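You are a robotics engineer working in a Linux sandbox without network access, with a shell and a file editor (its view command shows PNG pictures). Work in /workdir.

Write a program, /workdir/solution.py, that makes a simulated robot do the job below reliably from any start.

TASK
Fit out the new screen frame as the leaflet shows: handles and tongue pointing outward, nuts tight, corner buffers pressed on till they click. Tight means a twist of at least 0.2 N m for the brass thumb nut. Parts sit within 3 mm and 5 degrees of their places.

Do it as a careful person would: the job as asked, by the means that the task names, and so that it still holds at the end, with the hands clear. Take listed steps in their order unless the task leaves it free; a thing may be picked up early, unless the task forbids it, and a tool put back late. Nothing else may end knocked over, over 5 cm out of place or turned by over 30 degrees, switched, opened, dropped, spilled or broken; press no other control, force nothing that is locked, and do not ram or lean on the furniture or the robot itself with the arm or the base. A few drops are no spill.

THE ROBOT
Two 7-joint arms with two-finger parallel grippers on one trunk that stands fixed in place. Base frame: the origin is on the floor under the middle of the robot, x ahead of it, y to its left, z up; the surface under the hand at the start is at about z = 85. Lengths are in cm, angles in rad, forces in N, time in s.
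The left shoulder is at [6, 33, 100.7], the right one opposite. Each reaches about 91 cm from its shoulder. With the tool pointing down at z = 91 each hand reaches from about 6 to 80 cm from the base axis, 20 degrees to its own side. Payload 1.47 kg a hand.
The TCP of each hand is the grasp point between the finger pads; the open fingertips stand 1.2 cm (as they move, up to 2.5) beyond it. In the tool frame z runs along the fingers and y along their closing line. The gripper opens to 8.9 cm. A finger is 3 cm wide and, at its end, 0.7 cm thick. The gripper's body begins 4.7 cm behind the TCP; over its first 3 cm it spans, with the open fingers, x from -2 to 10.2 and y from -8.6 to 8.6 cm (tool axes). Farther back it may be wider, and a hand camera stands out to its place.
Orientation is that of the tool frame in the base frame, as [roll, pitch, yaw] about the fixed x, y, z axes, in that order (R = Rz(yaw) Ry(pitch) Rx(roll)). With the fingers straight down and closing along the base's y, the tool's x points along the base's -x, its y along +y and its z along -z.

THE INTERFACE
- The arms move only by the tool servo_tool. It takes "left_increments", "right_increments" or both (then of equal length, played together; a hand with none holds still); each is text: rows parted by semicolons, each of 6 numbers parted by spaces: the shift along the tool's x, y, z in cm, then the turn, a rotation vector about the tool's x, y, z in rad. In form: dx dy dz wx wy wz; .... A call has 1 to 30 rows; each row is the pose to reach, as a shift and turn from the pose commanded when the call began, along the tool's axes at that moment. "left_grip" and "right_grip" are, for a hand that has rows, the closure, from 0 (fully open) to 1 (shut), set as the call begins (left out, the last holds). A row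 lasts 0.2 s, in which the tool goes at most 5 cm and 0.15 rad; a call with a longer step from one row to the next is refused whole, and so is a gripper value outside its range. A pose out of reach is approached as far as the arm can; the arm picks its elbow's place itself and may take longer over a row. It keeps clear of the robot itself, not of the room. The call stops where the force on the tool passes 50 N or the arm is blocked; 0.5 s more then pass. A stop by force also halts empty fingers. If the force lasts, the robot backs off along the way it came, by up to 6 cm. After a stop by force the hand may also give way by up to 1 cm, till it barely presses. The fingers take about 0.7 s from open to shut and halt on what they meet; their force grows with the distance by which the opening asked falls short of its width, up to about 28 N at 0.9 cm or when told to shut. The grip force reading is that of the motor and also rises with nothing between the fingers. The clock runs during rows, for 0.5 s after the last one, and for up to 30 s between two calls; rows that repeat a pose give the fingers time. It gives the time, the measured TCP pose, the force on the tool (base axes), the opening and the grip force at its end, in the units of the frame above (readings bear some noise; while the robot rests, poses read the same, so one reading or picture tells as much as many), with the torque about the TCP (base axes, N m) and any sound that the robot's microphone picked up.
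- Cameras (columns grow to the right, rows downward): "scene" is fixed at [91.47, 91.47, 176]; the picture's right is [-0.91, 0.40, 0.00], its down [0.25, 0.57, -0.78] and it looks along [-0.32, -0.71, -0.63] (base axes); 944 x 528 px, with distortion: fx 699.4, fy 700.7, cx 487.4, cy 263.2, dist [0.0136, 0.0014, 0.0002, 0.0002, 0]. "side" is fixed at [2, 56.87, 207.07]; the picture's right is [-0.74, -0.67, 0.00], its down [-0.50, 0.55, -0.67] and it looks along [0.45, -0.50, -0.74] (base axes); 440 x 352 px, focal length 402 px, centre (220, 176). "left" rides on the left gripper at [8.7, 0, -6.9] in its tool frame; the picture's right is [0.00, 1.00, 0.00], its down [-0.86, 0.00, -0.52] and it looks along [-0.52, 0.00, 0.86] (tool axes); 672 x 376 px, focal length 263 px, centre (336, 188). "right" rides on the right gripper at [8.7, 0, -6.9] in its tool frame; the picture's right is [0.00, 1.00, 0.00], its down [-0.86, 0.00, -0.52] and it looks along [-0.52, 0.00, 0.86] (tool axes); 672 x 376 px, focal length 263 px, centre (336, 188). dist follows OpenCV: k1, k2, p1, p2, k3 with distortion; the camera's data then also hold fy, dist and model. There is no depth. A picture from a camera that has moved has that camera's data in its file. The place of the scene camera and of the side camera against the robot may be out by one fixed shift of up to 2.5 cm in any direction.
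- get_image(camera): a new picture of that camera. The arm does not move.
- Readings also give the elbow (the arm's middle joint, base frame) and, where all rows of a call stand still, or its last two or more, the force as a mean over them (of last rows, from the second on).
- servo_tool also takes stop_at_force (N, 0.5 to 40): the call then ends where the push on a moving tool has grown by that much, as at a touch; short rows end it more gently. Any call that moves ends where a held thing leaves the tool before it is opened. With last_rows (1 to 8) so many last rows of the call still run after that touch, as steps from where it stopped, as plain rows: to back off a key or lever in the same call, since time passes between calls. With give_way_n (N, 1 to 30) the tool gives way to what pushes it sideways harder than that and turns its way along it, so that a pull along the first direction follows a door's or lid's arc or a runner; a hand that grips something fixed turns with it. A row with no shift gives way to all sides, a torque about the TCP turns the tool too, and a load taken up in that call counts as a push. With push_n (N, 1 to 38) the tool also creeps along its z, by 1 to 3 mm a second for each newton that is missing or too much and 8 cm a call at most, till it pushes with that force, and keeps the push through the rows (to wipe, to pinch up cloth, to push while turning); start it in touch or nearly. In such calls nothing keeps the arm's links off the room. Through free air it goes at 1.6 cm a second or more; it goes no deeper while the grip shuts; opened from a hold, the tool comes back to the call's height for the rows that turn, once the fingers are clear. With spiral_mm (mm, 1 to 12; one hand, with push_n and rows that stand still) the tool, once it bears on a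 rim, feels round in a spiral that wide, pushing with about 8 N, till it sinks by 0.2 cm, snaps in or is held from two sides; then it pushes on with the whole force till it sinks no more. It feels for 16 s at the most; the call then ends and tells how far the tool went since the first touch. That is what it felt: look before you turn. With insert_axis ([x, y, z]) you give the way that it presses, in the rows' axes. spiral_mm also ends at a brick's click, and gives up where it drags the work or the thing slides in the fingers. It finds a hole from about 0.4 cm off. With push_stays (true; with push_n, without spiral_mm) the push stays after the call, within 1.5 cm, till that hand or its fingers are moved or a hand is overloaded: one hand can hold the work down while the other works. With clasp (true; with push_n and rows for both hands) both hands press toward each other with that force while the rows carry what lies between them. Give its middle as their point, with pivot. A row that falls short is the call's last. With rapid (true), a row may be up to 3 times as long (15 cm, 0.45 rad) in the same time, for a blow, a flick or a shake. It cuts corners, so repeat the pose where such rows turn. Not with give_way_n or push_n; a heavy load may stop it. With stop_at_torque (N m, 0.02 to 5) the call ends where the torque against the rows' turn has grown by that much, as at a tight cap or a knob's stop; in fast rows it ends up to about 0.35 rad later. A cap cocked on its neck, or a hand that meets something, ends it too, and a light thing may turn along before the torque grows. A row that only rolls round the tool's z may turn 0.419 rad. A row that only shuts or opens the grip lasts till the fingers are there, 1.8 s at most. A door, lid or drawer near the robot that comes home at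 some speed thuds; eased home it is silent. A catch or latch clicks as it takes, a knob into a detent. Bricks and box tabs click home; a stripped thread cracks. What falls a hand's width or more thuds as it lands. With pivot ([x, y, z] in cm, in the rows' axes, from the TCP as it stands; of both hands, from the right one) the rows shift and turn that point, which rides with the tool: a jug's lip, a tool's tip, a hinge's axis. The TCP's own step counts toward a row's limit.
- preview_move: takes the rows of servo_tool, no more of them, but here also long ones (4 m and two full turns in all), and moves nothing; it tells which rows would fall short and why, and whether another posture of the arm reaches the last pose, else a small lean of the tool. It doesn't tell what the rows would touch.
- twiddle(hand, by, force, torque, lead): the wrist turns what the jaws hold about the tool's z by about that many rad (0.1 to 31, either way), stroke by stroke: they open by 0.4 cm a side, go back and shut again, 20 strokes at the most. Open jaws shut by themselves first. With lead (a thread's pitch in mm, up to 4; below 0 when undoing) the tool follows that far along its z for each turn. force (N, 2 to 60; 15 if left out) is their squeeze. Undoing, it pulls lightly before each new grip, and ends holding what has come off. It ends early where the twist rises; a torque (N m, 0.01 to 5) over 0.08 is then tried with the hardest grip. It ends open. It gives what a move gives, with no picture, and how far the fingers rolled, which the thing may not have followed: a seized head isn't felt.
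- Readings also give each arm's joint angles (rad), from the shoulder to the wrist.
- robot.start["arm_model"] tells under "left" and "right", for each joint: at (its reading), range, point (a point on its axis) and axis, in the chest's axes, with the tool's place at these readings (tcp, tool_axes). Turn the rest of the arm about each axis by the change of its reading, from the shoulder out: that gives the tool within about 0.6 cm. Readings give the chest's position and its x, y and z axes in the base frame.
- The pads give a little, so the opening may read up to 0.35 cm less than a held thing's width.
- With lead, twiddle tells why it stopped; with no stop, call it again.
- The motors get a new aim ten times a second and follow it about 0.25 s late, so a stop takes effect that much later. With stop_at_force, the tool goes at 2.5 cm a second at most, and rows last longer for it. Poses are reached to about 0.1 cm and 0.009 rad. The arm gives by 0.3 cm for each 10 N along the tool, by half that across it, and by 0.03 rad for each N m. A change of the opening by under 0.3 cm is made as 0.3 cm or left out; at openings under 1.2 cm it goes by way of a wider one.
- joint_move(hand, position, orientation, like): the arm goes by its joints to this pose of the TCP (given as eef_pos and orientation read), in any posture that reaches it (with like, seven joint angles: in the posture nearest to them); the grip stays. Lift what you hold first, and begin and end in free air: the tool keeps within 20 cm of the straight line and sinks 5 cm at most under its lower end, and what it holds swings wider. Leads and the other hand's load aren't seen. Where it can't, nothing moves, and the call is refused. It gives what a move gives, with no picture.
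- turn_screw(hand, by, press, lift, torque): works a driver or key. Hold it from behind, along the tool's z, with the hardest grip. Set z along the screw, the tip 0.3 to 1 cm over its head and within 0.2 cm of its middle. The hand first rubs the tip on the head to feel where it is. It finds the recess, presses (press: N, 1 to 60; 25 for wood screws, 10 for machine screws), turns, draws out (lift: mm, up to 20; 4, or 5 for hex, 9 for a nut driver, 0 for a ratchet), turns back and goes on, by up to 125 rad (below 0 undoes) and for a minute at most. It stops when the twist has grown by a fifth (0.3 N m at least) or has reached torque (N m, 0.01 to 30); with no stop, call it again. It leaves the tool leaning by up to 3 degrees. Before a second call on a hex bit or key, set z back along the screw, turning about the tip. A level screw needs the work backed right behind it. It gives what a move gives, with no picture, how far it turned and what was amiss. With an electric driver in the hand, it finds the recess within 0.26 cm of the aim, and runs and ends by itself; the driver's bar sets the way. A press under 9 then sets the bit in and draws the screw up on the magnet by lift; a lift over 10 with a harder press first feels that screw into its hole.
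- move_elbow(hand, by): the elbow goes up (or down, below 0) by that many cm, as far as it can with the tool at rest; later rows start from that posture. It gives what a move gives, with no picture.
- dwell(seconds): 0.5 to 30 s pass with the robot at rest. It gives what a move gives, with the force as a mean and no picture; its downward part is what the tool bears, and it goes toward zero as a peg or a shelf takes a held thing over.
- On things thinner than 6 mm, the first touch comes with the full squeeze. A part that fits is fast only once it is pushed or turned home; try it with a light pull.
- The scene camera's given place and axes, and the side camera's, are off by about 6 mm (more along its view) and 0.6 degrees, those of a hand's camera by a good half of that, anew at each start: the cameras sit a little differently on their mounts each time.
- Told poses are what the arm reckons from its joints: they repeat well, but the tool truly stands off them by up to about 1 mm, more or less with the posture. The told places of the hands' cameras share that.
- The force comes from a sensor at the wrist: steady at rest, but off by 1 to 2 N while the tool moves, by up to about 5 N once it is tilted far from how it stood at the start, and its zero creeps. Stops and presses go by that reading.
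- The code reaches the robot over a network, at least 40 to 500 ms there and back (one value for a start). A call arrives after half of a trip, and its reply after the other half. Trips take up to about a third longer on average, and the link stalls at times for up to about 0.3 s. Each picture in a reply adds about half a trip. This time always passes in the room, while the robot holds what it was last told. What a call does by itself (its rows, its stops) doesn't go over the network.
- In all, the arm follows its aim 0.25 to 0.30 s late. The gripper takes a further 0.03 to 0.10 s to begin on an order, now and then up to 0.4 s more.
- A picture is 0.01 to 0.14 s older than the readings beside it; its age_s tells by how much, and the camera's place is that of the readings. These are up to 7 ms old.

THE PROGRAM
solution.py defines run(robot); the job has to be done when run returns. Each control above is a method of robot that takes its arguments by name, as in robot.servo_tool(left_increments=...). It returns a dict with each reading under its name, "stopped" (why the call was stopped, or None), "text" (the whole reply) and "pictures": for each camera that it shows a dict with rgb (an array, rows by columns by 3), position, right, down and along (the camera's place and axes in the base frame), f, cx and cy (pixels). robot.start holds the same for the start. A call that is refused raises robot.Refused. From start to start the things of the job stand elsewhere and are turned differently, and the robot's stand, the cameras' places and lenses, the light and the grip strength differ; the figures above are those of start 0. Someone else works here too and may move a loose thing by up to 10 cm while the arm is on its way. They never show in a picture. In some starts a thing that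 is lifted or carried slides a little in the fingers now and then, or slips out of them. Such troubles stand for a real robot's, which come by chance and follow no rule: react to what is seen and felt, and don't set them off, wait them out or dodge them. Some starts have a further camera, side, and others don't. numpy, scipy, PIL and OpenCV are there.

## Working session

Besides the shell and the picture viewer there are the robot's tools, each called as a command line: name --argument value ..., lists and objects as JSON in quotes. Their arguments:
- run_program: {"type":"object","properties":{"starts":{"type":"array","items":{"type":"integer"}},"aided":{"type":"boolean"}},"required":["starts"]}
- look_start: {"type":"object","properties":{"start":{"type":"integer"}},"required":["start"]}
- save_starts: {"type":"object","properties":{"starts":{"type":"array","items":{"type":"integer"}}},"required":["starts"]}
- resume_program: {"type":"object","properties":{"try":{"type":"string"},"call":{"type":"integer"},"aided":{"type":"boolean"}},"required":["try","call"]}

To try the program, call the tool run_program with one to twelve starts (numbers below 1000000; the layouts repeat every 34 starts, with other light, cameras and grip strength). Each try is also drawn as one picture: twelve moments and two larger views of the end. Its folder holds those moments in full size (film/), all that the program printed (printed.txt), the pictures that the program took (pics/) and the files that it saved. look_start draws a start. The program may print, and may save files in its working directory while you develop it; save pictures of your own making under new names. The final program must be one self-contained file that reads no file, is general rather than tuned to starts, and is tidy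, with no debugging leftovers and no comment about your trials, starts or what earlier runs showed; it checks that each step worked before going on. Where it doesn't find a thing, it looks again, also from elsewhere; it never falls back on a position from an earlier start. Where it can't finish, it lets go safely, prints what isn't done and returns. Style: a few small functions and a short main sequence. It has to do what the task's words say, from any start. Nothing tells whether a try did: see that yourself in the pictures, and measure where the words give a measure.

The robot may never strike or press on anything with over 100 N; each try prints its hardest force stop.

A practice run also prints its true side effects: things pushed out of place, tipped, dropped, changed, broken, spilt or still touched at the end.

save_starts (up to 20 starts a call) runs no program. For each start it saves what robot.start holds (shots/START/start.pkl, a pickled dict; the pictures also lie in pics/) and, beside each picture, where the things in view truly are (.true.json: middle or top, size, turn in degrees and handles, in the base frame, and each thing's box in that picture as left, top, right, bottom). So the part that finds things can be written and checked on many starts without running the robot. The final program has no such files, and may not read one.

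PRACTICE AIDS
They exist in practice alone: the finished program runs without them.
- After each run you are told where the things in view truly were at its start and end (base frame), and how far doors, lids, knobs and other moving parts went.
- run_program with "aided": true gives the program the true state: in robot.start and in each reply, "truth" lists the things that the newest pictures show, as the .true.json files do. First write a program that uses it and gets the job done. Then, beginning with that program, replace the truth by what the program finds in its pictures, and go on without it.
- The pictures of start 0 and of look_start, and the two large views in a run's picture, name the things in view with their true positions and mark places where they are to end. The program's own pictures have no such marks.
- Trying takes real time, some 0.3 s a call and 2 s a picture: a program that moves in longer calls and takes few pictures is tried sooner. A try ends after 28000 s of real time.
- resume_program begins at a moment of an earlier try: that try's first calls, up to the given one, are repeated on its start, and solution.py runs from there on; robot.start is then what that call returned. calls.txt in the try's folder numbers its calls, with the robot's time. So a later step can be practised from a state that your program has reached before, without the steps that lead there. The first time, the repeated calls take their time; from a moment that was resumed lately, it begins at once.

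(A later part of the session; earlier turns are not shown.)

```bash
cd /workdir; cat > tmp/t.py <<'E'
import json,glob,pickle
for i in range(36):
    s=pickle.load(open(f'shots/{i}/start.pkl','rb'))
    T={}
    for f in glob.glob(f'shots/{i}/pics/*.true.json'):
        for t in json.load(open(f))['things']:
            T[(t['name'],tuple(t.get('centre',t.get('top',[]))))]=t
    print(i,'L',s['left_eef_pos'],'R',s['right_eef_pos'],list(s['pictures']),s['chest position'],s['pictures']['left']['f'],s['pictures']['right']['f'])
    out=[]
    for k in sorted(T):
        if any(w in k[0] for w in ('handle','tongue','nut','buffer','frame')):
            out.append(f"{k[0].split()[-1][:3]}{k[1]}{T[k].get('yaw'):.0f}".replace(' ',''))
    print('   ',' '.join(out))
print(set(k[0] for k in T))
E
python3 tmp/t.py
```

```text
0 L [35.66, 59.88, 118.17] R [34.91, -60.74, 110.49] ['scene', 'right', 'left', 'side'] [0.01, 0.0, 100.71] 262.7 262.7
    nut(67.0,-31.0,87.0)-90 nut(67.0,-25.0,87.0)-90 nut(67.0,-19.0,87.0)-90 buf(61.0,-31.0,87.8)-90 buf(61.0,-25.0,87.8)-90 buf(61.0,-19.0,87.8)-90 buf(61.0,34.5,87.8)-90 ton(75.8,-25.0,86.8)180 han(74.0,22.2,87.6)-90 han(74.0,32.5,87.6)-90
1 L [35.73, 59.83, 111.64] R [34.81, -17.89, 119.6] ['scene', 'right', 'left', 'side'] [0.01, 0.0, 100.69] 262.7 262.7
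    nut(67.0,-31.0,87.0)-90 nut(67.0,-25.0,87.0)-90 nut(67.0,-19.0,87.0)-90 buf(61.0,-31.0,87.8)-90 buf(61.0,-25.0,87.8)-90 buf(61.0,-19.0,87.8)-90 buf(61.0,34.5,87.8)-90 ton(75.8,-25.0,86.8)180 han(74.0,22.2,87.6)-90 han(74.0,32.5,87.6)-90
2 L [36.44, 14.31, 114.99] R [35.5, -16.56, 117.49] ['scene', 'right', 'left', 'side'] [-0.0, 0.01, 100.7] 262.7 262.7
    nut(67.0,-31.0,87.0)-90 nut(67.0,-25.0,87.0)-90 nut(67.0,-19.0,87.0)-90 buf(61.0,-31.0,87.8)-90 buf(61.0,-25.0,87.8)-90 buf(61.0,-19.0,87.8)-90 buf(61.0,34.5,87.8)-90 fra(67.5,1.0,88.3)-90 ton(75.8,-25.0,86.8)180 han(74.0,22.2,87.6)-90 han(74.0,32.5,87.6)-90
3 L [35.76, 15.99, 120.35] R [35.43, -16.63, 121.31] ['scene', 'right', 'left', 'side'] [-0.01, 0.03, 100.71] 262.7 262.7
    nut(67.0,-31.0,87.0)-90 nut(67.0,-25.0,87.0)-90 nut(67.0,-19.0,87.0)-90 buf(61.0,-31.0,87.8)-90 buf(61.0,-25.0,87.8)-90 buf(61.0,-19.0,87.8)-90 buf(61.0,34.5,87.8)-90 ton(75.8,-25.0,86.8)180 han(74.0,22.2,87.6)-90 han(74.0,32.5,87.6)-90
4 L [37.49, 11.38, 120.64] R [34.92, -60.7, 117.75] ['scene', 'right', 'left', 'side'] [0.01, -0.01, 100.71] 262.7 262.7
    nut(67.0,-31.0,87.0)-90 nut(67.0,-25.0,87.0)-90 nut(67.0,-19.0,87.0)-90 buf(61.0,-31.0,87.8)-90 buf(61.0,-25.0,87.8)-90 buf(61.0,-19.0,87.8)-90 buf(61.0,34.5,87.8)-90 ton(75.8,-25.0,86.8)180 han(74.0,22.2,87.6)-90 han(74.0,32.5,87.6)-90
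5 L [35.69, 59.86, 110.96] R [34.92, -17.86, 119.29] ['scene', 'right', 'left', 'side'] [0.0, -0.0, 100.69] 262.7 262.7
    nut(67.0,-31.0,87.0)-90 nut(67.0,-25.0,87.0)-90 nut(67.0,-19.0,87.0)-90 buf(61.0,-31.0,87.8)-90 buf(61.0,-25.0,87.8)-90 buf(61.0,-19.0,87.8)-90 buf(61.0,34.5,87.8)-90 ton(75.8,-25.0,86.8)180 han(74.0,22.2,87.6)-90 han(74.0,32.5,87.6)-90
6 L [35.74, 59.85, 112.18] R [34.91, -60.69, 114.12] ['scene', 'right', 'left', 'side'] [-0.0, 0.0, 100.69] 262.7 262.7
    nut(67.0,-31.0,87.0)-90 nut(67.0,-25.0,87.0)-90 nut(67.0,-19.0,87.0)-90 buf(61.0,-31.0,87.8)-90 buf(61.0,-25.0,87.8)-90 buf(61.0,-19.0,87.8)-90 buf(61.0,34.5,87.8)-90 ton(75.8,-25.0,86.8)180 han(74.0,22.2,87.6)-90 han(74.0,32.5,87.6)-90
7 L [34.7, 18.16, 120.18] R [34.09, -19.14, 118.59] ['scene', 'right', 'left', 'side'] [0.01, -0.02, 100.71] 262.7 262.7
    nut(67.0,-31.0,87.0)-90 nut(67.0,-25.0,87.0)-90 nut(67.0,-19.0,87.0)-90 buf(61.0,-31.0,87.8)-90 buf(61.0,-25.0,87.8)-90 buf(61.0,-19.0,87.8)-90 buf(61.0,34.5,87.8)-90 ton(75.8,-25.0,86.8)180 han(74.0,22.2,87.6)-90 han(74.0,32.5,87.6)-90
8 L [37.23, 12.13, 120.32] R [34.91, -60.7, 110.91] ['scene', 'right', 'left', 'side'] [-0.01, -0.01, 100.7] 262.7 262.7
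    nut(67.0,-31.0,87.0)-90 nut(67.0,-25.0,87.0)-90 nut(67.0,-19.0,87.0)-90 buf(61.0,-31.0,87.8)-90 buf(61.0,-25.0,87.8)-90 buf(61.0,-19.0,87.8)-90 buf(61.0,34.5,87.8)-90 ton(75.8,-25.0,86.8)180 han(74.0,22.2,87.6)-90 han(74.0,32.5,87.6)-90
9 L [35.76, 15.99, 121.07] R [34.87, -60.74, 116.37] ['scene', 'right', 'left', 'side'] [0.01, 0.01, 100.7] 262.7 262.7
    nut(67.0,-31.0,87.0)-90 nut(67.0,-25.0,87.0)-90 nut(67.0,-19.0,87.0)-90 buf(61.0,-31.0,87.8)-90 buf(61.0,-25.0,87.8)-90 buf(61.0,-19.0,87.8)-90 buf(61.0,34.5,87.8)-90 ton(75.8,-25.0,86.8)180 han(74.0,22.2,87.6)-90 han(74.0,32.5,87.6)-90
10 L [35.78, 15.84, 120.06] R [34.9, -60.76, 113.48] ['scene', 'right', 'left', 'side'] [0.02, 0.01, 100.7] 262.7 262.7
    nut(67.0,-31.0,87.0)-90 nut(67.0,-25.0,87.0)-90 nut(67.0,-19.0,87.0)-90 buf(61.0,-31.0,87.8)-90 buf(61.0,-25.0,87.8)-90 buf(61.0,-19.0,87.8)-90 buf(61.0,34.5,87.8)-90 ton(75.8,-25.0,86.8)180 han(74.0,22.2,87.6)-90 han(74.0,32.5,87.6)-90
11 L [37.1, 12.52, 114.78] R [36.7, -13.74, 118.91] ['scene', 'right', 'left', 'side'] [0.0, -0.01, 100.71] 262.7 262.7
    nut(67.0,-31.0,87.0)-90 nut(67.0,-25.0,87.0)-90 nut(67.0,-19.0,87.0)-90 buf(61.0,-31.0,87.8)-90 buf(61.0,-25.0,87.8)-90 buf(61.0,-19.0,87.8)-90 buf(61.0,34.5,87.8)-90 fra(67.5,1.0,88.3)-90 ton(75.8,-25.0,86.8)180 han(74.0,22.2,87.6)-90 han(74.0,32.5,87.6)-90
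12 L [36.66, 13.84, 114.75] R [34.9, -60.71, 115.01] ['scene', 'right', 'left', 'side'] [0.0, -0.02, 100.68] 262.7 262.7
    nut(67.0,-31.0,87.0)-90 nut(67.0,-25.0,87.0)-90 nut(67.0,-19.0,87.0)-90 buf(61.0,-31.0,87.8)-90 buf(61.0,-25.0,87.8)-90 buf(61.0,-19.0,87.8)-90 buf(61.0,34.5,87.8)-90 fra(67.5,1.0,88.3)-90 ton(75.8,-25.0,86.8)180 han(74.0,22.2,87.6)-90 han(74.0,32.5,87.6)-90
13 L [35.27, 17.22, 117.9] R [34.92, -60.71, 116.71] ['scene', 'right', 'left', 'side'] [-0.0, -0.0, 100.71] 262.7 262.7
    nut(67.0,-31.0,87.0)-90 nut(67.0,-25.0,87.0)-90 nut(67.0,-19.0,87.0)-90 buf(61.0,-31.0,87.8)-90 buf(61.0,-25.0,87.8)-90 buf(61.0,-19.0,87.8)-90 buf(61.0,34.5,87.8)-90 ton(75.8,-25.0,86.8)180 han(74.0,22.2,87.6)-90 han(74.0,32.5,87.6)-90
14 L [37.17, 12.44, 114.14] R [34.89, -60.72, 112.7] ['scene', 'right', 'left', 'side'] [0.01, -0.0, 100.7] 262.7 262.7
    nut(67.0,-31.0,87.0)-90 nut(67.0,-25.0,87.0)-90 nut(67.0,-19.0,87.0)-90 buf(61.0,-31.0,87.8)-90 buf(61.0,-25.0,87.8)-90 buf(61.0,-19.0,87.8)-90 buf(61.0,34.5,87.8)-90 fra(67.5,1.0,88.3)-90 ton(75.8,-25.0,86.8)180 han(74.0,22.2,87.6)-90 han(74.0,32.5,87.6)-90
15 L [35.95, 15.8, 120.25] R [35.45, -16.58, 121.06] ['scene', 'right', 'left', 'side'] [-0.01, -0.01, 100.69] 262.7 262.7
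    nut(67.0,-31.0,87.0)-90 nut(67.0,-25.0,87.0)-90 nut(67.0,-19.0,87.0)-90 buf(61.0,-31.0,87.8)-90 buf(61.0,-25.0,87.8)-90 buf(61.0,-19.0,87.8)-90 buf(61.0,34.5,87.8)-90 ton(75.8,-25.0,86.8)180 han(74.0,22.2,87.6)-90 han(74.0,32.5,87.6)-90
16 L [35.71, 59.84, 114.88] R [34.86, -60.7, 111.06] ['scene', 'right', 'left', 'side'] [0.02, -0.01, 100.71] 262.7 262.7
    nut(67.0,-31.0,87.0)-90 nut(67.0,-25.0,87.0)-90 nut(67.0,-19.0,87.0)-90 buf(61.0,-31.0,87.8)-90 buf(61.0,-25.0,87.8)-90 buf(61.0,-19.0,87.8)-90 buf(61.0,34.5,87.8)-90 ton(75.8,-25.0,86.8)180 han(74.0,22.2,87.6)-90 han(74.0,32.5,87.6)-90
17 L [35.29, 17.05, 117.68] R [34.87, -60.76, 116.44] ['scene', 'right', 'left', 'side'] [-0.02, 0.01, 100.71] 262.7 262.7
    nut(67.0,-31.0,87.0)-90 nut(67.0,-25.0,87.0)-90 nut(67.0,-19.0,87.0)-90 buf(61.0,-31.0,87.8)-90 buf(61.0,-25.0,87.8)-90 buf(61.0,-19.0,87.8)-90 buf(61.0,34.5,87.8)-90 ton(75.8,-25.0,86.8)180 han(74.0,22.2,87.6)-90 han(74.0,32.5,87.6)-90
18 L [35.7, 59.87, 111.15] R [35.37, -16.75, 118.37] ['scene', 'right', 'left', 'side'] [-0.01, -0.01, 100.7] 262.7 262.7
    nut(67.0,-31.0,87.0)-90 nut(67.0,-25.0,87.0)-90 nut(67.0,-19.0,87.0)-90 buf(61.0,-31.0,87.8)-90 buf(61.0,-25.0,87.8)-90 buf(61.0,-19.0,87.8)-90 buf(61.0,34.5,87.8)-90 ton(75.8,-25.0,86.8)180 han(74.0,22.2,87.6)-90 han(74.0,32.5,87.6)-90
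19 L [35.74, 59.87, 113.37] R [34.89, -60.74, 113.54] ['scene', 'right', 'left', 'side'] [0.0, -0.0, 100.71] 262.7 262.7
    nut(67.0,-31.0,87.0)-90 nut(67.0,-25.0,87.0)-90 nut(67.0,-19.0,87.0)-90 buf(61.0,-31.0,87.8)-90 buf(61.0,-25.0,87.8)-90 buf(61.0,-19.0,87.8)-90 buf(61.0,34.5,87.8)-90 ton(75.8,-25.0,86.8)180 han(74.0,22.2,87.6)-90 han(74.0,32.5,87.6)-90
20 L [36.38, 14.54, 120.35] R [35.6, -16.29, 120.38] ['scene', 'right', 'left', 'side'] [-0.02, -0.01, 100.7] 262.7 262.7
    nut(67.0,-31.0,87.0)-90 nut(67.0,-25.0,87.0)-90 nut(67.0,-19.0,87.0)-90 buf(61.0,-31.0,87.8)-90 buf(61.0,-25.0,87.8)-90 buf(61.0,-19.0,87.8)-90 buf(61.0,34.5,87.8)-90 ton(75.8,-25.0,86.8)180 han(74.0,22.2,87.6)-90 han(74.0,32.5,87.6)-90
21 L [35.73, 59.83, 117.59] R [34.88, -60.74, 112.3] ['scene', 'right', 'left', 'side'] [-0.01, -0.01, 100.71] 262.7 262.7
    nut(67.0,-31.0,87.0)-90 nut(67.0,-25.0,87.0)-90 nut(67.0,-19.0,87.0)-90 buf(61.0,-31.0,87.8)-90 buf(61.0,-25.0,87.8)-90 buf(61.0,-19.0,87.8)-90 buf(61.0,34.5,87.8)-90 ton(75.8,-25.0,86.8)180 han(74.0,22.2,87.6)-90 han(74.0,32.5,87.6)-90
22 L [35.43, 16.7, 120.92] R [36.66, -13.82, 120.27] ['scene', 'right', 'left', 'side'] [0.01, 0.01, 100.68] 262.7 262.7
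    nut(67.0,-31.0,87.0)-90 nut(67.0,-25.0,87.0)-90 nut(67.0,-19.0,87.0)-90 buf(61.0,-31.0,87.8)-90 buf(61.0,-25.0,87.8)-90 buf(61.0,-19.0,87.8)-90 buf(61.0,34.5,87.8)-90 ton(75.8,-25.0,86.8)180 han(74.0,22.2,87.6)-90 han(74.0,32.5,87.6)-90
23 L [34.89, 17.69, 121.32] R [34.89, -60.75, 113.9] ['scene', 'right', 'left', 'side'] [0.0, -0.0, 100.68] 262.7 262.7
    nut(67.0,-31.0,87.0)-90 nut(67.0,-25.0,87.0)-90 nut(67.0,-19.0,87.0)-90 buf(61.0,-31.0,87.8)-90 buf(61.0,-25.0,87.8)-90 buf(61.0,-19.0,87.8)-90 buf(61.0,34.5,87.8)-90 ton(75.8,-25.0,86.8)180 han(74.0,22.2,87.6)-90 han(74.0,32.5,87.6)-90
24 L [35.72, 59.86, 113.74] R [34.89, -60.73, 116.03] ['scene', 'right', 'left', 'side'] [0.0, -0.02, 100.7] 262.7 262.7
    nut(67.0,-31.0,87.0)-90 nut(67.0,-25.0,87.0)-90 nut(67.0,-19.0,87.0)-90 buf(61.0,-31.0,87.8)-90 buf(61.0,-25.0,87.8)-90 buf(61.0,-19.0,87.8)-90 buf(61.0,34.5,87.8)-90 ton(75.8,-25.0,86.8)180 han(74.0,22.2,87.6)-90 han(74.0,32.5,87.6)-90
25 L [35.54, 16.44, 119.77] R [34.9, -60.71, 111.52] ['scene', 'right', 'left', 'side'] [0.0, 0.01, 100.7] 262.7 262.7
    nut(67.0,-31.0,87.0)-90 nut(67.0,-25.0,87.0)-90 nut(67.0,-19.0,87.0)-90 buf(61.0,-31.0,87.8)-90 buf(61.0,-25.0,87.8)-90 buf(61.0,-19.0,87.8)-90 buf(61.0,34.5,87.8)-90 ton(75.8,-25.0,86.8)180 han(74.0,22.2,87.6)-90 han(74.0,32.5,87.6)-90
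26 L [35.72, 59.85, 114.16] R [34.88, -60.76, 111.67] ['scene', 'right', 'left', 'side'] [-0.01, 0.0, 100.7] 262.7 262.7
    nut(67.0,-31.0,87.0)-90 nut(67.0,-25.0,87.0)-90 nut(67.0,-19.0,87.0)-90 buf(61.0,-31.0,87.8)-90 buf(61.0,-25.0,87.8)-90 buf(61.0,-19.0,87.8)-90 buf(61.0,34.5,87.8)-90 ton(75.8,-25.0,86.8)180 han(74.0,22.2,87.6)-90 han(74.0,32.5,87.6)-90
27 L [35.71, 59.83, 110.81] R [34.83, -60.77, 116.71] ['scene', 'right', 'left', 'side'] [0.01, 0.0, 100.71] 262.7 262.7
    nut(67.0,-31.0,87.0)-90 nut(67.0,-25.0,87.0)-90 nut(67.0,-19.0,87.0)-90 buf(61.0,-31.0,87.8)-90 buf(61.0,-25.0,87.8)-90 buf(61.0,-19.0,87.8)-90 buf(61.0,34.5,87.8)-90 ton(75.8,-25.0,86.8)180 han(74.0,22.2,87.6)-90 han(74.0,32.5,87.6)-90
28 L [37.38, 11.75, 110.59] R [36.22, -14.75, 119.36] ['scene', 'right', 'left', 'side'] [-0.01, -0.02, 100.71] 262.7 262.7
    nut(67.0,-31.0,87.0)-90 nut(67.0,-25.0,87.0)-90 nut(67.0,-19.0,87.0)-90 buf(61.0,-31.0,87.8)-90 buf(61.0,-25.0,87.8)-90 buf(61.0,-19.0,87.8)-90 buf(61.0,34.5,87.8)-90 fra(67.5,1.0,88.3)-90 ton(75.8,-25.0,86.8)180 han(74.0,22.2,87.6)-90 han(74.0,32.5,87.6)-90
29 L [35.1, 17.41, 119.57] R [34.87, -60.75, 116.52] ['scene', 'right', 'left', 'side'] [0.01, 0.02, 100.7] 262.7 262.7
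    nut(67.0,-31.0,87.0)-90 nut(67.0,-25.0,87.0)-90 nut(67.0,-19.0,87.0)-90 buf(61.0,-31.0,87.8)-90 buf(61.0,-25.0,87.8)-90 buf(61.0,-19.0,87.8)-90 buf(61.0,34.5,87.8)-90 ton(75.8,-25.0,86.8)180 han(74.0,22.2,87.6)-90 han(74.0,32.5,87.6)-90
30 L [41.57, 20.39, 116.23] R [34.86, -60.79, 113.49] ['scene', 'right', 'left', 'side'] [-0.0, -0.0, 100.7] 262.7 262.7
    nut(67.0,-31.0,87.0)-90 nut(67.0,-25.0,87.0)-90 nut(67.0,-19.0,87.0)-90 buf(61.0,-31.0,87.8)-90 buf(61.0,-25.0,87.8)-90 buf(61.0,-19.0,87.8)-90 buf(61.0,34.5,87.8)-90 fra(67.5,1.0,88.3)-90 ton(75.8,-25.0,86.8)180 han(74.0,22.2,87.6)-90 han(74.0,32.5,87.6)-90
31 L [36.34, 14.67, 120.2] R [34.87, -60.72, 114.11] ['scene', 'right', 'left', 'side'] [0.0, 0.01, 100.71] 262.7 262.7
    nut(67.0,-31.0,87.0)-90 nut(67.0,-25.0,87.0)-90 nut(67.0,-19.0,87.0)-90 buf(61.0,-31.0,87.8)-90 buf(61.0,-25.0,87.8)-90 buf(61.0,-19.0,87.8)-90 buf(61.0,34.5,87.8)-90 ton(75.8,-25.0,86.8)180 han(74.0,22.2,87.6)-90 han(74.0,32.5,87.6)-90
32 L [37.29, 11.89, 111.71] R [34.29, -18.93, 121.28] ['scene', 'right', 'left', 'side'] [0.0, -0.0, 100.71] 262.7 262.7
    nut(67.0,-31.0,87.0)-90 nut(67.0,-25.0,87.0)-90 nut(67.0,-19.0,87.0)-90 buf(61.0,-31.0,87.8)-90 buf(61.0,-25.0,87.8)-90 buf(61.0,-19.0,87.8)-90 buf(61.0,34.5,87.8)-90 fra(67.5,1.0,88.3)-90 ton(75.8,-25.0,86.8)180 han(74.0,22.2,87.6)-90 han(74.0,32.5,87.6)-90
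33 L [35.71, 59.85, 112.28] R [35.72, -16.08, 119.04] ['scene', 'right', 'left', 'side'] [-0.0, 0.01, 100.69] 262.7 262.7
    nut(67.0,-31.0,87.0)-90 nut(67.0,-25.0,87.0)-90 nut(67.0,-19.0,87.0)-90 buf(61.0,-31.0,87.8)-90 buf(61.0,-25.0,87.8)-90 buf(61.0,-19.0,87.8)-90 buf(61.0,34.5,87.8)-90 ton(75.8,-25.0,86.8)180 han(74.0,22.2,87.6)-90 han(74.0,32.5,87.6)-90
34 L [35.51, 16.46, 120.32] R [34.87, -60.7, 114.5] ['scene', 'right', 'left', 'side'] [0.01, -0.01, 100.7] 262.7 262.7
    nut(67.0,-31.0,87.0)-90 nut(67.0,-25.0,87.0)-90 nut(67.0,-19.0,87.0)-90 buf(61.0,-31.0,87.8)-90 buf(61.0,-25.0,87.8)-90 buf(61.0,-19.0,87.8)-90 buf(61.0,34.5,87.8)-90 ton(75.8,-25.0,86.8)180 han(74.0,22.2,87.6)-90 han(74.0,32.5,87.6)-90
35 L [34.91, 17.73, 117.14] R [34.93, -60.7, 112.89] ['scene', 'right', 'left', 'side'] [-0.01, 0.01, 100.71] 262.7 262.7
    nut(67.0,-31.0,87.0)-90 nut(67.0,-25.0,87.0)-90 nut(67.0,-19.0,87.0)-90 buf(61.0,-31.0,87.8)-90 buf(61.0,-25.0,87.8)-90 buf(61.0,-19.0,87.8)-90 buf(61.0,34.5,87.8)-90 ton(75.8,-25.0,86.8)180 han(74.0,22.2,87.6)-90 han(74.0,32.5,87.6)-90
{'register tongue', 'front panel of the first station', 'brass thumb nut', 'first near register stop', 'first near wing screw', 'corner buffer', 'screen handle', 'middle panel of the first station'}
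```

```bash
cd /workdir; python3 -c "
import json,glob
seen=set()
for f in glob.glob('shots/*/pics/*.true.json'):
    for t in json.load(open(f))['things']:
        t.pop('box',None)
        k=json.dumps(t)
        if k not in seen and 'panel' not in t['name']:
            seen.add(k); print(k)
"
python3 -c "
import cv2,numpy as np
a=cv2.imread('shots/3/pics/000_scene.png')[130:480,80:420]
b=cv2.imread('shots/4/pics/000_scene.png')[140:380,190:480]
cv2.imwrite('tmp/a.png',cv2.resize(a,None,fx=4,fy=4,interpolation=cv2.INTER_CUBIC))
cv2.imwrite('tmp/c.png',cv2.resize(b,None,fx=5,fy=5,interpolation=cv2.INTER_CUBIC))
"
```

```text
{"name": "screen handle", "centre": [74.0, 32.5, 87.6], "size": [7.2, 10.0, 1.2], "yaw": -90.0, "tilt": 0, "foot_top_z": [87.0, 88.2]}
{"name": "screen handle", "centre": [74.0, 22.2, 87.6], "size": [7.2, 10.0, 1.2], "yaw": -90.0, "tilt": 0, "foot_top_z": [87.0, 88.2]}
{"name": "register tongue", "centre": [75.8, -25.0, 86.8], "size": [7.6, 8.0, 1.2], "yaw": 180.0, "tilt": 0, "foot_top_z": [86.2, 87.4]}
{"name": "brass thumb nut", "centre": [67.0, -19.0, 87.0], "size": [2.7, 2.7, 1.6], "yaw": -90.0, "tilt": 0, "foot_top_z": [86.2, 87.8]}
{"name": "brass thumb nut", "centre": [67.0, -25.0, 87.0], "size": [2.7, 2.7, 1.6], "yaw": -90.0, "tilt": 0, "foot_top_z": [86.2, 87.8]}
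{"name": "brass thumb nut", "centre": [67.0, -31.0, 87.0], "size": [2.7, 2.7, 1.6], "yaw": -90.0, "tilt": 0, "foot_top_z": [86.2, 87.8]}
{"name": "corner buffer", "centre": [61.0, 34.5, 87.8], "size": [2.4, 2.4, 3.2], "yaw": -90.0, "tilt": 0, "foot_top_z": [86.2, 89.4]}
{"name": "corner buffer", "centre": [61.0, -19.0, 87.8], "size": [2.4, 2.4, 3.2], "yaw": -90.0, "tilt": 0, "foot_top_z": [86.2, 89.4]}
{"name": "corner buffer", "centre": [61.0, -25.0, 87.8], "size": [2.4, 2.4, 3.2], "yaw": -90.0, "tilt": 0, "foot_top_z": [86.2, 89.4]}
{"name": "corner buffer", "centre": [61.0, -31.0, 87.8], "size": [2.4, 2.4, 3.2], "yaw": -90.0, "tilt": 0, "foot_top_z": [86.2, 89.4]}
{"name": "first near register stop", "centre": [19.2, -69.6, 84.3], "handles": [[18.8, -69.7, 85.4]], "moves": "slides", "axis": [0.0, -1.0, 0.0], "now": 0.0, "shut_open": [-4.0, 4.0]}
{"name": "small squeegee", "centre": [53.7, 57.0, 88.4], "size": [24.0, 11.0, 1.9], "yaw": -90.0, "tilt": 28, "foot_top_z": [85.0, 91.8]}
{"name": "first near wing screw", "centre": [18.8, -69.6, 87.5], "handles": [[18.8, -69.6, 87.7]], "moves": "turns", "axis": [0.0, 0.0, 1.0], "pivot": [18.8, -69.6, 85.0], "now": 0.0, "shut_open": [0.0, 180.0]}
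{"name": "sample screen", "centre": [72.5, 57.0, 86.3], "size": [36.0, 44.0, 2.5], "yaw": -90.0, "tilt": 0, "foot_top_z": [85.0, 87.7]}
{"name": "screen parts board", "centre": [65.0, 1.0, 86.0], "size": [72.0, 32.0, 2.0], "yaw": -90.0, "tilt": 0, "foot_top_z": [85.0, 87.0]}
{"name": "new screen frame", "centre": [67.5, 1.0, 88.3], "size": [26.0, 22.0, 4.3], "yaw": -90.0, "tilt": 0, "foot_top_z": [86.2, 90.5]}
{"name": "first near register stop", "centre": [19.3, -69.6, 84.3], "handles": [[18.8, -69.7, 85.4]], "moves": "slides", "axis": [0.0, -1.0, 0.0], "now": 0.0, "shut_open": [-4.0, 4.0]}
```

View /workdir/tmp/a.png

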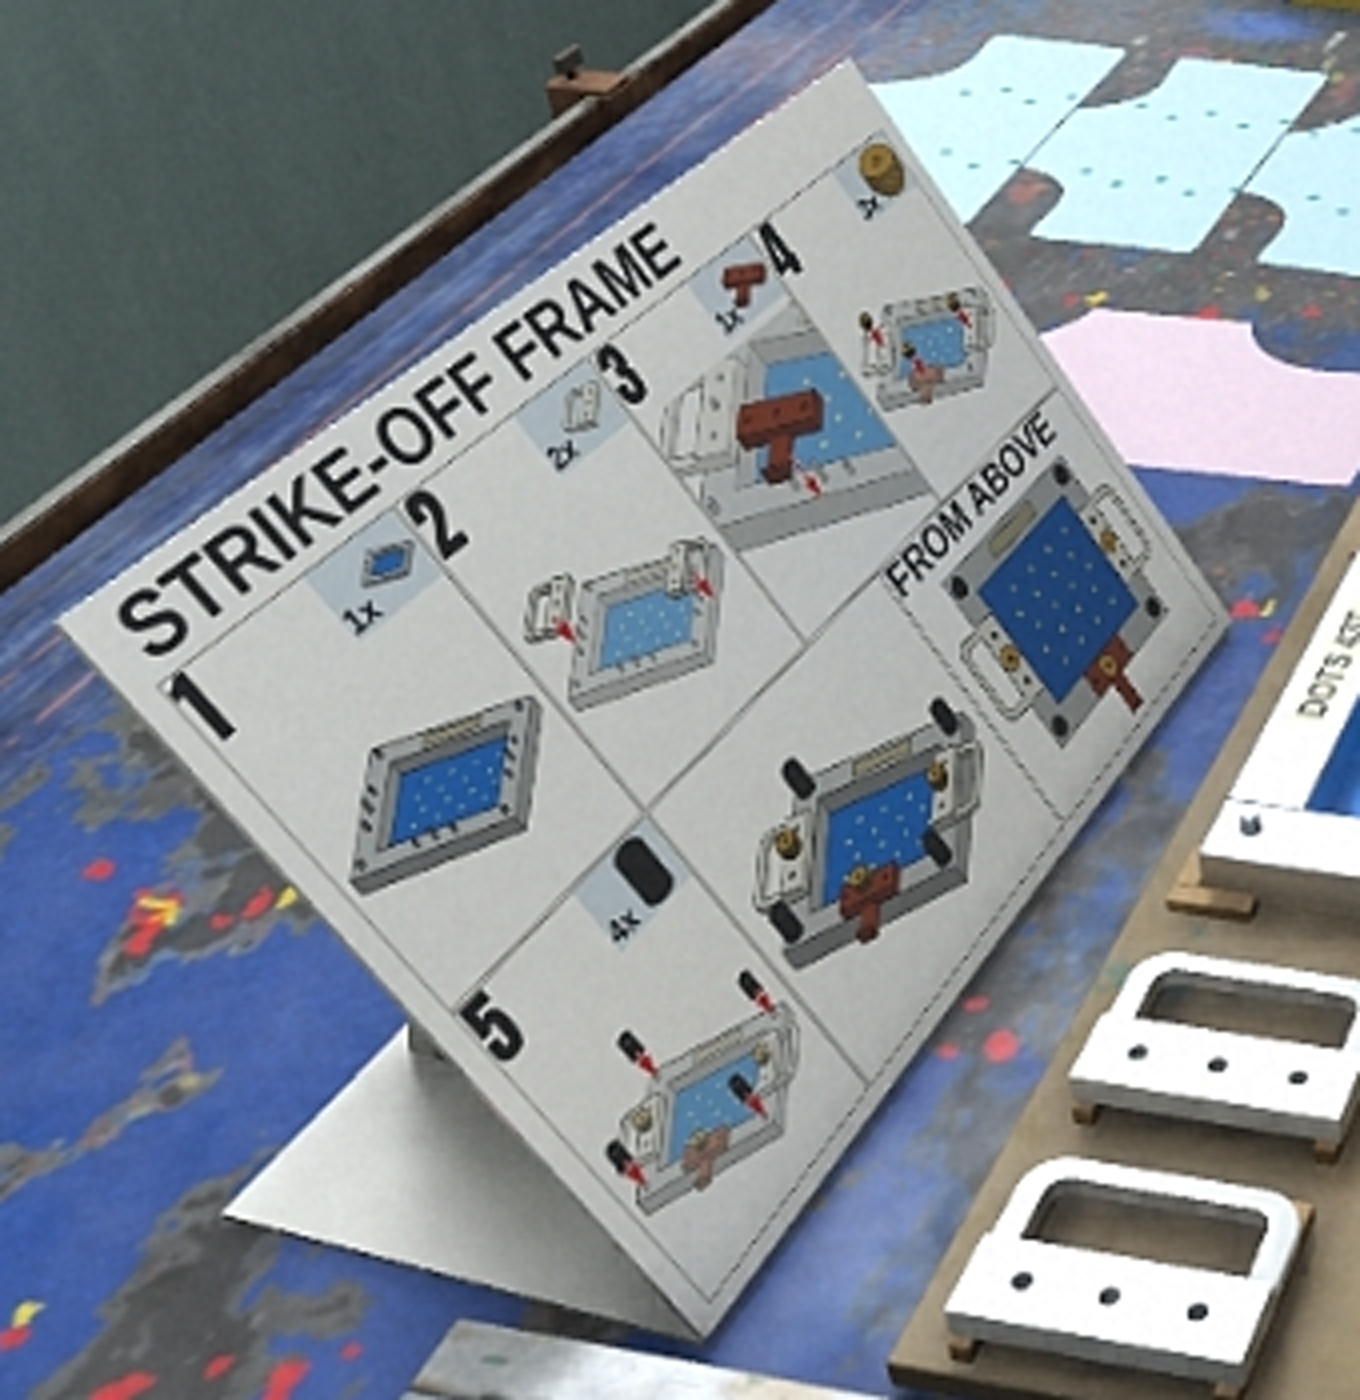

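View /workdir/tmp/b.png

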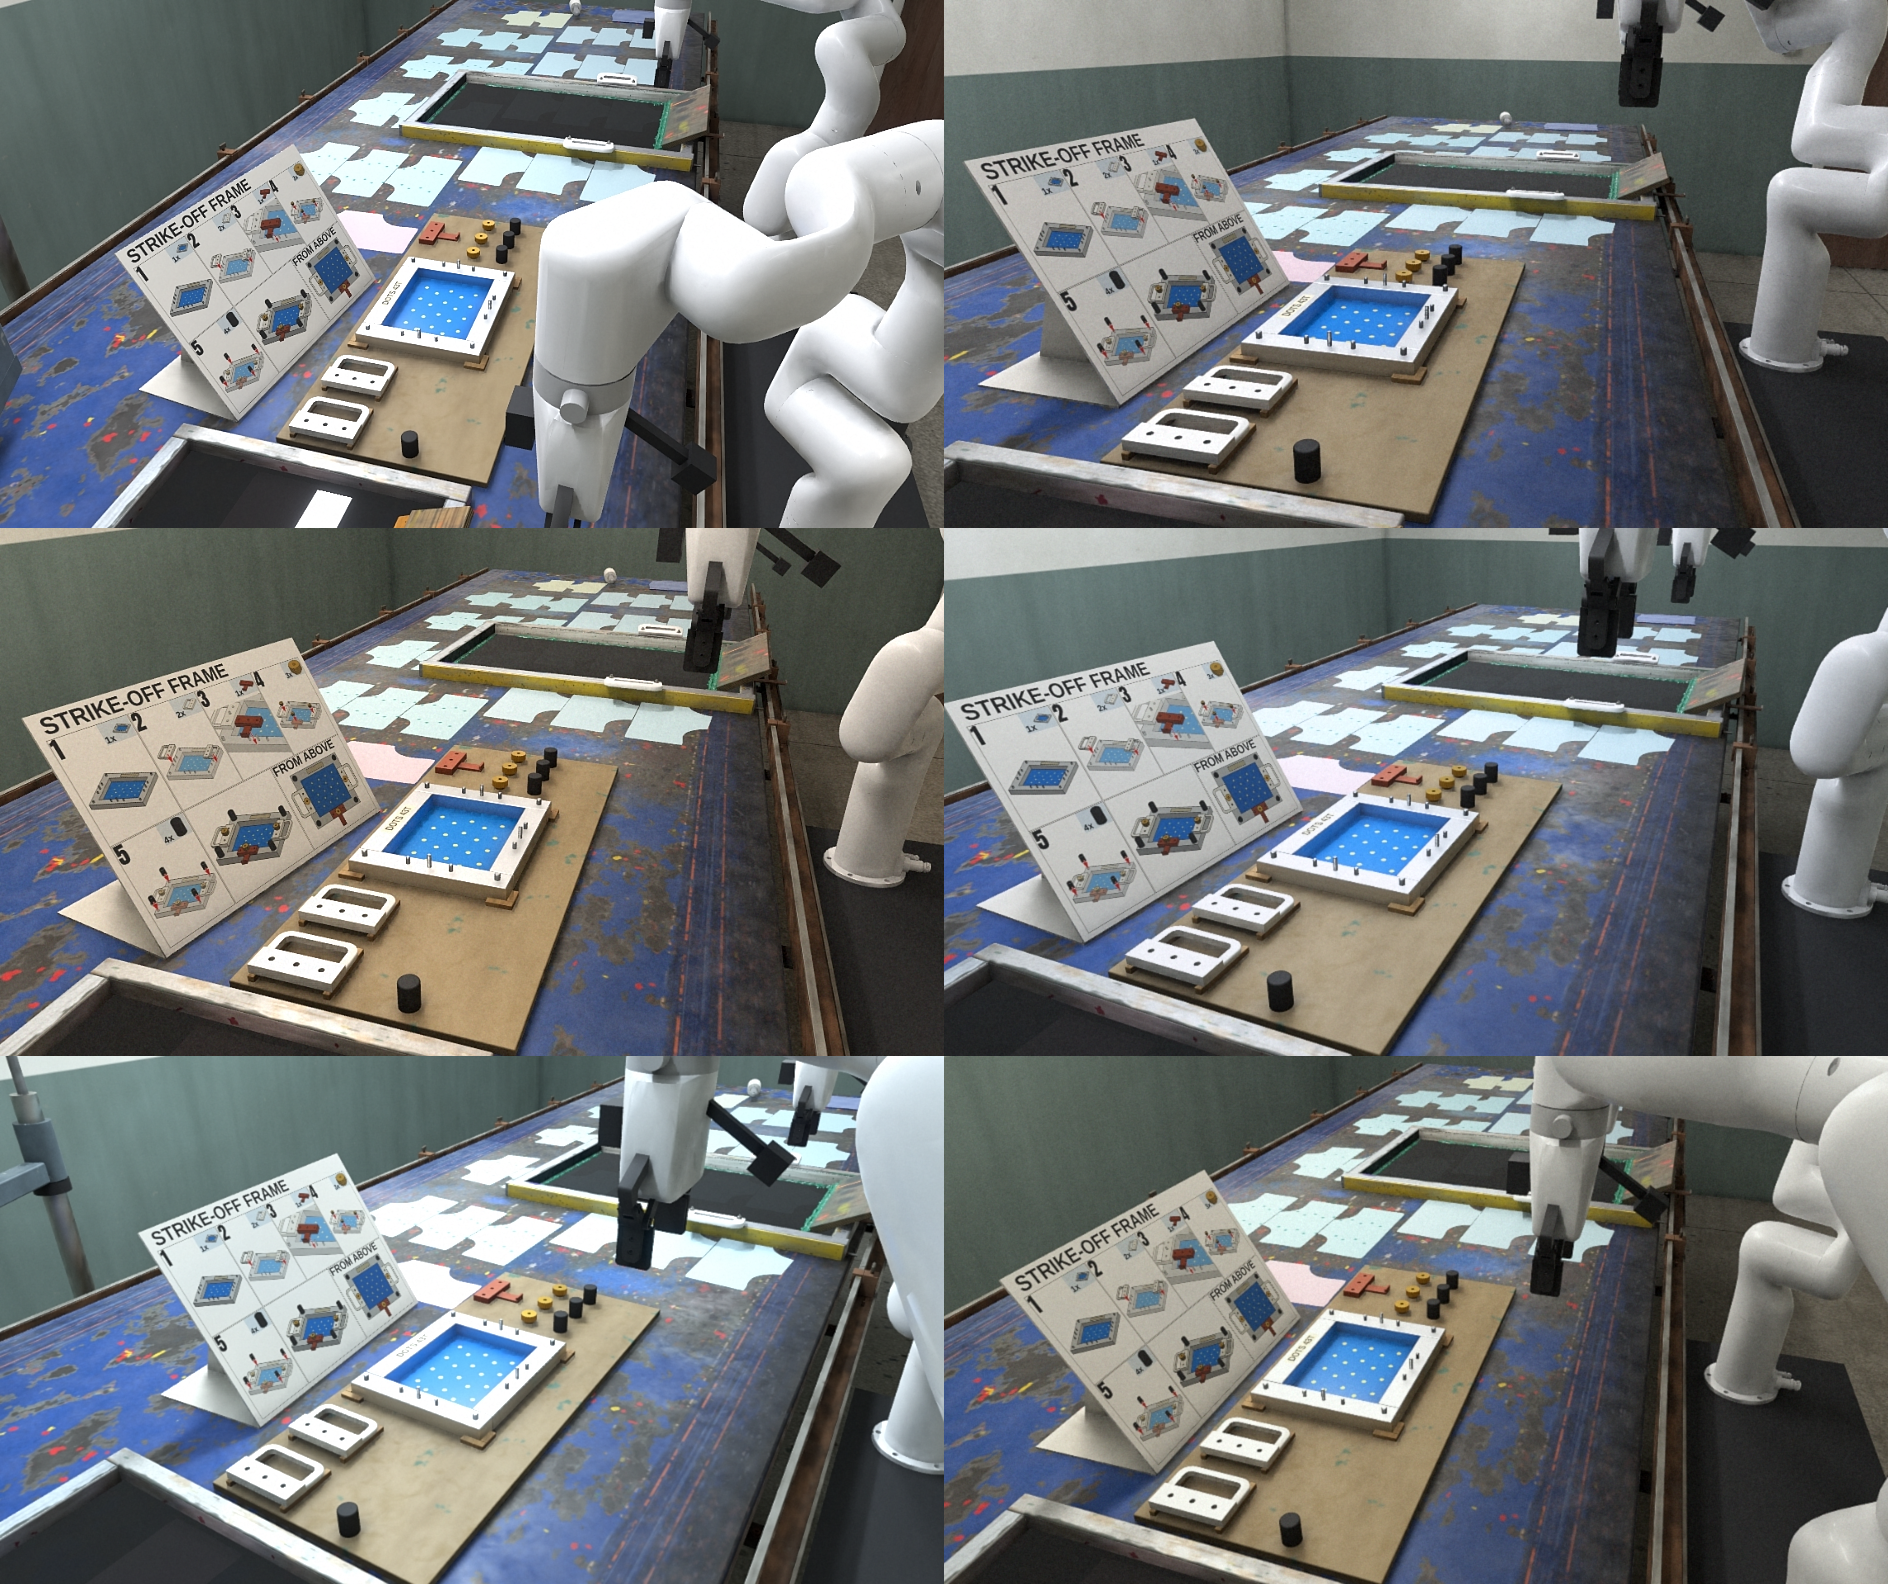

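```bash
cd /workdir; cat > tmp/base.py <<'E'
import time, pickle
import numpy as np, cv2
from scipy.spatial.transform import Rotation as Rot

class Arm:
    def __init__(s, robot, side):
        s.r, s.side = robot, side
        s.take(robot.start)
    def take(s, rep):
        s.rep = rep
        s.p = np.array(rep[s.side+'_eef_pos'])
        s.R = Rot.from_euler('xyz', rep[s.side+'_orientation']).as_matrix()
        s.q = np.array(rep[s.side+'_joint angles'])
        s.f = np.array(rep[s.side+'_wrist_force'])
        s.w = rep[s.side+'_grip_width']
        return rep
    def rows(s, p, R, step=4.0, turn=0.12):
        d = s.R.T @ (np.array(p)-s.p); w = Rot.from_matrix(s.R.T @ R).as_rotvec()
        n = max(1, int(np.ceil(max(np.linalg.norm(d)/step, np.linalg.norm(w)/turn))))
        return [np.r_[d, w]*(i+1)/n for i in range(n)]
    def servo(s, rows, grip=None, **kw):
        kw[s.side+'_increments'] = ';'.join(' '.join('%.5f' % v for v in r) for r in rows)
        if grip is not None: kw[s.side+'_grip'] = grip
        return s.take(s.r.servo_tool(**kw))
    def move(s, p, R, grip=None, step=4.0, hold=0, **kw):
        while True:
            rows = s.rows(p, R, step)
            rows += [rows[-1]]*hold
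            rep = s.servo(rows[:30], grip, **kw)
            if len(rows) <= 30 or rep['stopped']: break
        print(s.side, 'err', np.round(s.p-p, 2), np.round(Rot.from_matrix(s.R @ R.T).as_rotvec(), 3), 'q', s.q, 'f', s.f, 'w', s.w, rep['stopped'], 't', rep['time_s'])
        return rep
    def jump(s, p, R, like=None):
        kw = {} if like is None else dict(like=list(like))
        rep = s.take(s.r.joint_move(hand=s.side, position=[float(v) for v in p], orientation=[float(v) for v in Rot.from_matrix(R).as_euler('xyz')], **kw))
        print(s.side, 'jump', np.round(s.p-p, 2), 'q', s.q, rep['stopped'], 't', rep['time_s'])
        return rep

def down(yaw=0., lean=0., toward=0.):
    """yaw in degrees from camera-toward-robot; the tip leans `lean` degrees to azimuth `toward`."""
    t = np.radians(toward)
    return Rot.from_rotvec(np.radians(lean)*np.array([np.sin(t), -np.cos(t), 0])).as_matrix() @ Rot.from_euler('z', yaw, degrees=True).as_matrix() @ np.diag([-1., 1, -1])
LOG=[]
def snap(robot, arm, name):
    rep = robot.get_image(camera=arm.side)
    pic = rep['pictures'][arm.side]
    pic = dict(pic); pic['p'] = arm.p; pic['R'] = arm.R; pic['q']=arm.q; pic['w']=arm.w; pic['truth']=rep.get('truth')
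    pickle.dump(pic, open(name+'.pkl', 'wb'))
    return rep
E
cat tmp/base.py > solution.py; cat >> solution.py <<'E'
def run(robot):
    L, R = Arm(robot, 'left'), Arm(robot, 'right')
    t=time.time()
    rep=L.move([45, 15, 118], down(0))
    print(time.time()-t, rep.keys(), list(rep.get('pictures',{})), rep['text'])
    t=time.time()
    rep=snap(robot, L, 'a0'); print(time.time()-t, rep.keys(), rep['text'])
    L.move([60, 5, 110], down(0)); snap(robot, L, 'a1')
    L.move([62, 5, 100], down(0)); snap(robot, L, 'a2')
    L.move([64, 12, 94], down(0)); snap(robot, L, 'a3')
    L.move([70, 22, 95], down(0,10)); snap(robot, L, 'a4')
    L.move([70, 22, 91], down(0,10)); snap(robot, L, 'a5')
    L.move([70, 15, 105], down(0,50)); snap(robot, L, 'a6')
    L.move([74, 5, 108], down(0,40)); snap(robot, L, 'a7')
    L.move([45, 20, 115], down(0)); 
    R.move([50, -40, 115], down(0)); snap(robot, R, 'b0')
    R.move([62, -25, 100], down(0)); snap(robot, R, 'b1')
    R.move([70, -25, 92], down(0)); snap(robot, R, 'b2')
E
```

```text
(no output)
```

run_program --starts '[2]' --aided true

```text
start 2: the program ran to its end; ended at 23 s after 23 calls; force stops 0; side effects: none; picture: runs/005_start2/film.png
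truly, at the start (base frame, cm): screen handle middle [74.0, 32.5, 87.6], turned -90.0 degrees; screen handle middle [74.0, 22.2, 87.6], turned -90.0 degrees; register tongue middle [75.8, -25.0, 86.8], turned 180.0 degrees; brass thumb nut middle [67.0, -19.0, 87.0], turned -90.0 degrees; brass thumb nut middle [67.0, -25.0, 87.0], turned -90.0 degrees; brass thumb nut middle [67.0, -31.0, 87.0], turned -90.0 degrees; corner buffer middle [61.0, 34.5, 87.8], turned -90.0 degrees; corner buffer middle [61.0, -19.0, 87.8], turned -90.0 degrees; corner buffer middle [61.0, -25.0, 87.8], turned -90.0 degrees; corner buffer middle [61.0, -31.0, 87.8], turned -90.0 degrees; screen parts board middle [65.0, 1.0, 86.0], turned -90.0 degrees; new screen frame middle [67.5, 1.0, 88.3], turned -90.0 degrees
truly, at the end (base frame, cm): screen handle middle [74.0, 32.5, 87.6], turned -90.0 degrees; screen handle middle [74.0, 22.2, 87.6], turned -90.0 degrees; register tongue middle [75.8, -25.0, 86.8], turned 180.0 degrees; brass thumb nut middle [67.0, -19.0, 87.0], turned -90.0 degrees; brass thumb nut middle [67.0, -25.0, 87.0], turned -90.0 degrees; brass thumb nut middle [67.0, -31.0, 87.0], turned -90.0 degrees; corner buffer middle [61.0, 34.5, 87.8], turned -90.0 degrees; corner buffer middle [61.0, -19.0, 87.8], turned -90.0 degrees; corner buffer middle [61.0, -25.0, 87.8], turned -90.0 degrees; corner buffer middle [61.0, -31.0, 87.8], turned -90.0 degrees; new screen frame middle [67.5, 1.0, 88.3], turned -90.0 degrees; screen parts board middle [65.0, 1.0, 86.0], turned -90.0 degrees; fabric panel middle [97.0, -24.2, 85.0], its own corners [[82.7, -28.9, 85.0], [111.5, -27.9, 85.0], [111.2, -16.9, 85.0], [82.3, -17.9, 85.0]], 100% lying open; dotted fabric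 panel middle [90.5, -53.3, 85.0], its own corners [[83.9, -39.5, 85.0], [83.7, -66.7, 85.0], [94.7, -67.2, 85.0], [94.7, -40.1, 85.0]], 100% lying open
allow a turn about the tool's z of", 'chest position', 'chest axes', 'truth', 'pictures']) [] time_s: 1.3
left_eef_pos: [45.02, 15.06, 118.08]
left_orientation: [3.141, -0.002, -3.142]
left_wrist_force: [0.1, 0.3, -0.4]
left_moment: [-0.04, 0.01, 0.01]
left_grip_width: 8.88
left_grasp_force: 0.0
left_joint angles: [1.054, -0.11, -0.567, 1.524, -0.059, 1.712, -2.66]
left_elbow: [9.01, 33.4, 130.31]
right_eef_pos: [35.5, -16.55, 117.5]
right_orientation: [3.141, 0.002, 3.14]
right_wrist_force: [-0.4, 0.2, -0.2]
right_moment: [-0.02, -0.05, 0.0]
right_grip_width: 8.88
right_grasp_force: 0.1
right_joint angles: [1.223, -0.48, -0.48, 1.826, -0.22, 1.742, -2.388]
right_elbow: [5.09, -42.7, 128.79]
left joints allow a turn about the tool's z of: [0.349, -5.76]
chest position: [-0.0, 0.01, 100.7]
chest axes: [[1.0, 0.0, 0.0], [0.0, 1.0, 0.0], [0.0, 0.0, 1.0]]
1.2566413879394531 dict_keys(['stopped', 'text', 'taken', 'truth', 'pictures']) taken
left err [ 0.   -0.05 -0.07] [ 0.002  0.002 -0.   ] q [ 0.75   0.623 -0.543  0.852  0.309  1.733 -2.794] f [ 0.3  0.6 -0.6] w 8.88 None t 3.4
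left err [ 0.04 -0.05  0.05] [ 0.001  0.002 -0.   ] q [ 0.822  0.623 -0.571  1.164  0.325  1.442 -2.845] f [ 0.  -0.2  0.5] w 8.88 None t 5.0
left err [ 0.01  0.05 -0.06] [-0.008 -0.002  0.001] q [ 0.777  0.599 -0.602  1.398  0.351  1.248 -2.997] f [ 0.4  0.3 -0.6] w 8.88 None t 6.5
left err [0.03 0.1  0.15] [ 0.004 -0.005  0.   ] q [ 0.452  0.52  -0.358  1.464  0.169  1.012 -3.063] f [-0.4  1.2 -0.2] w 8.88 None t 8.2
left err [-0.04 -0.1  -0.05] [0.004 0.004 0.   ] q [ 0.443  0.557 -0.335  1.524  0.178  0.923 -3.067] f [-0.1  0.2 -0.2] w 8.88 None t 9.5
left err [0.03 0.17 0.05] [-0.008 -0.001  0.003] q [ 0.908  0.223 -0.679  1.96  -0.513  0.183 -2.365] f [0.3 0.4 1.8] w 8.88 None t 11.7
left err [ 0.03 -0.09 -0.12] [0.005 0.    0.003] q [ 0.754  0.497 -0.403  1.374 -0.169  0.675 -2.587] f [0.3 0.3 0.9] w 8.88 None t 13.2
left err [-0.09  0.04  0.07] [-0.001 -0.004 -0.008] q [ 0.763 -0.213 -0.374  1.721 -0.079  1.616 -2.756] f [ 0.   0.  -0.2] w 8.88 None t 16.0
right err [-0.04 -0.04  0.04] [ 0.001 -0.    -0.004] q [ 1.415 -0.407 -1.232  1.576 -0.386  1.696 -2.979] f [-0.6 -0.6  0.1] w 8.88 None t 18.2
right err [-0.03  0.16 -0.04] [-0.002  0.004  0.005] q [ 2.377 -0.663 -1.861  1.511 -0.637  1.445 -2.608] f [-0.4 -0.1  0.4] w 8.88 None t 20.8
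right err [ 0.12 -0.06  0.06] [-0.001 -0.002 -0.004] q [ 2.658 -0.939 -2.053  1.201 -0.806  1.435 -2.634] f [0.1 0.4 0.1] w 8.88 None t 22.4
```

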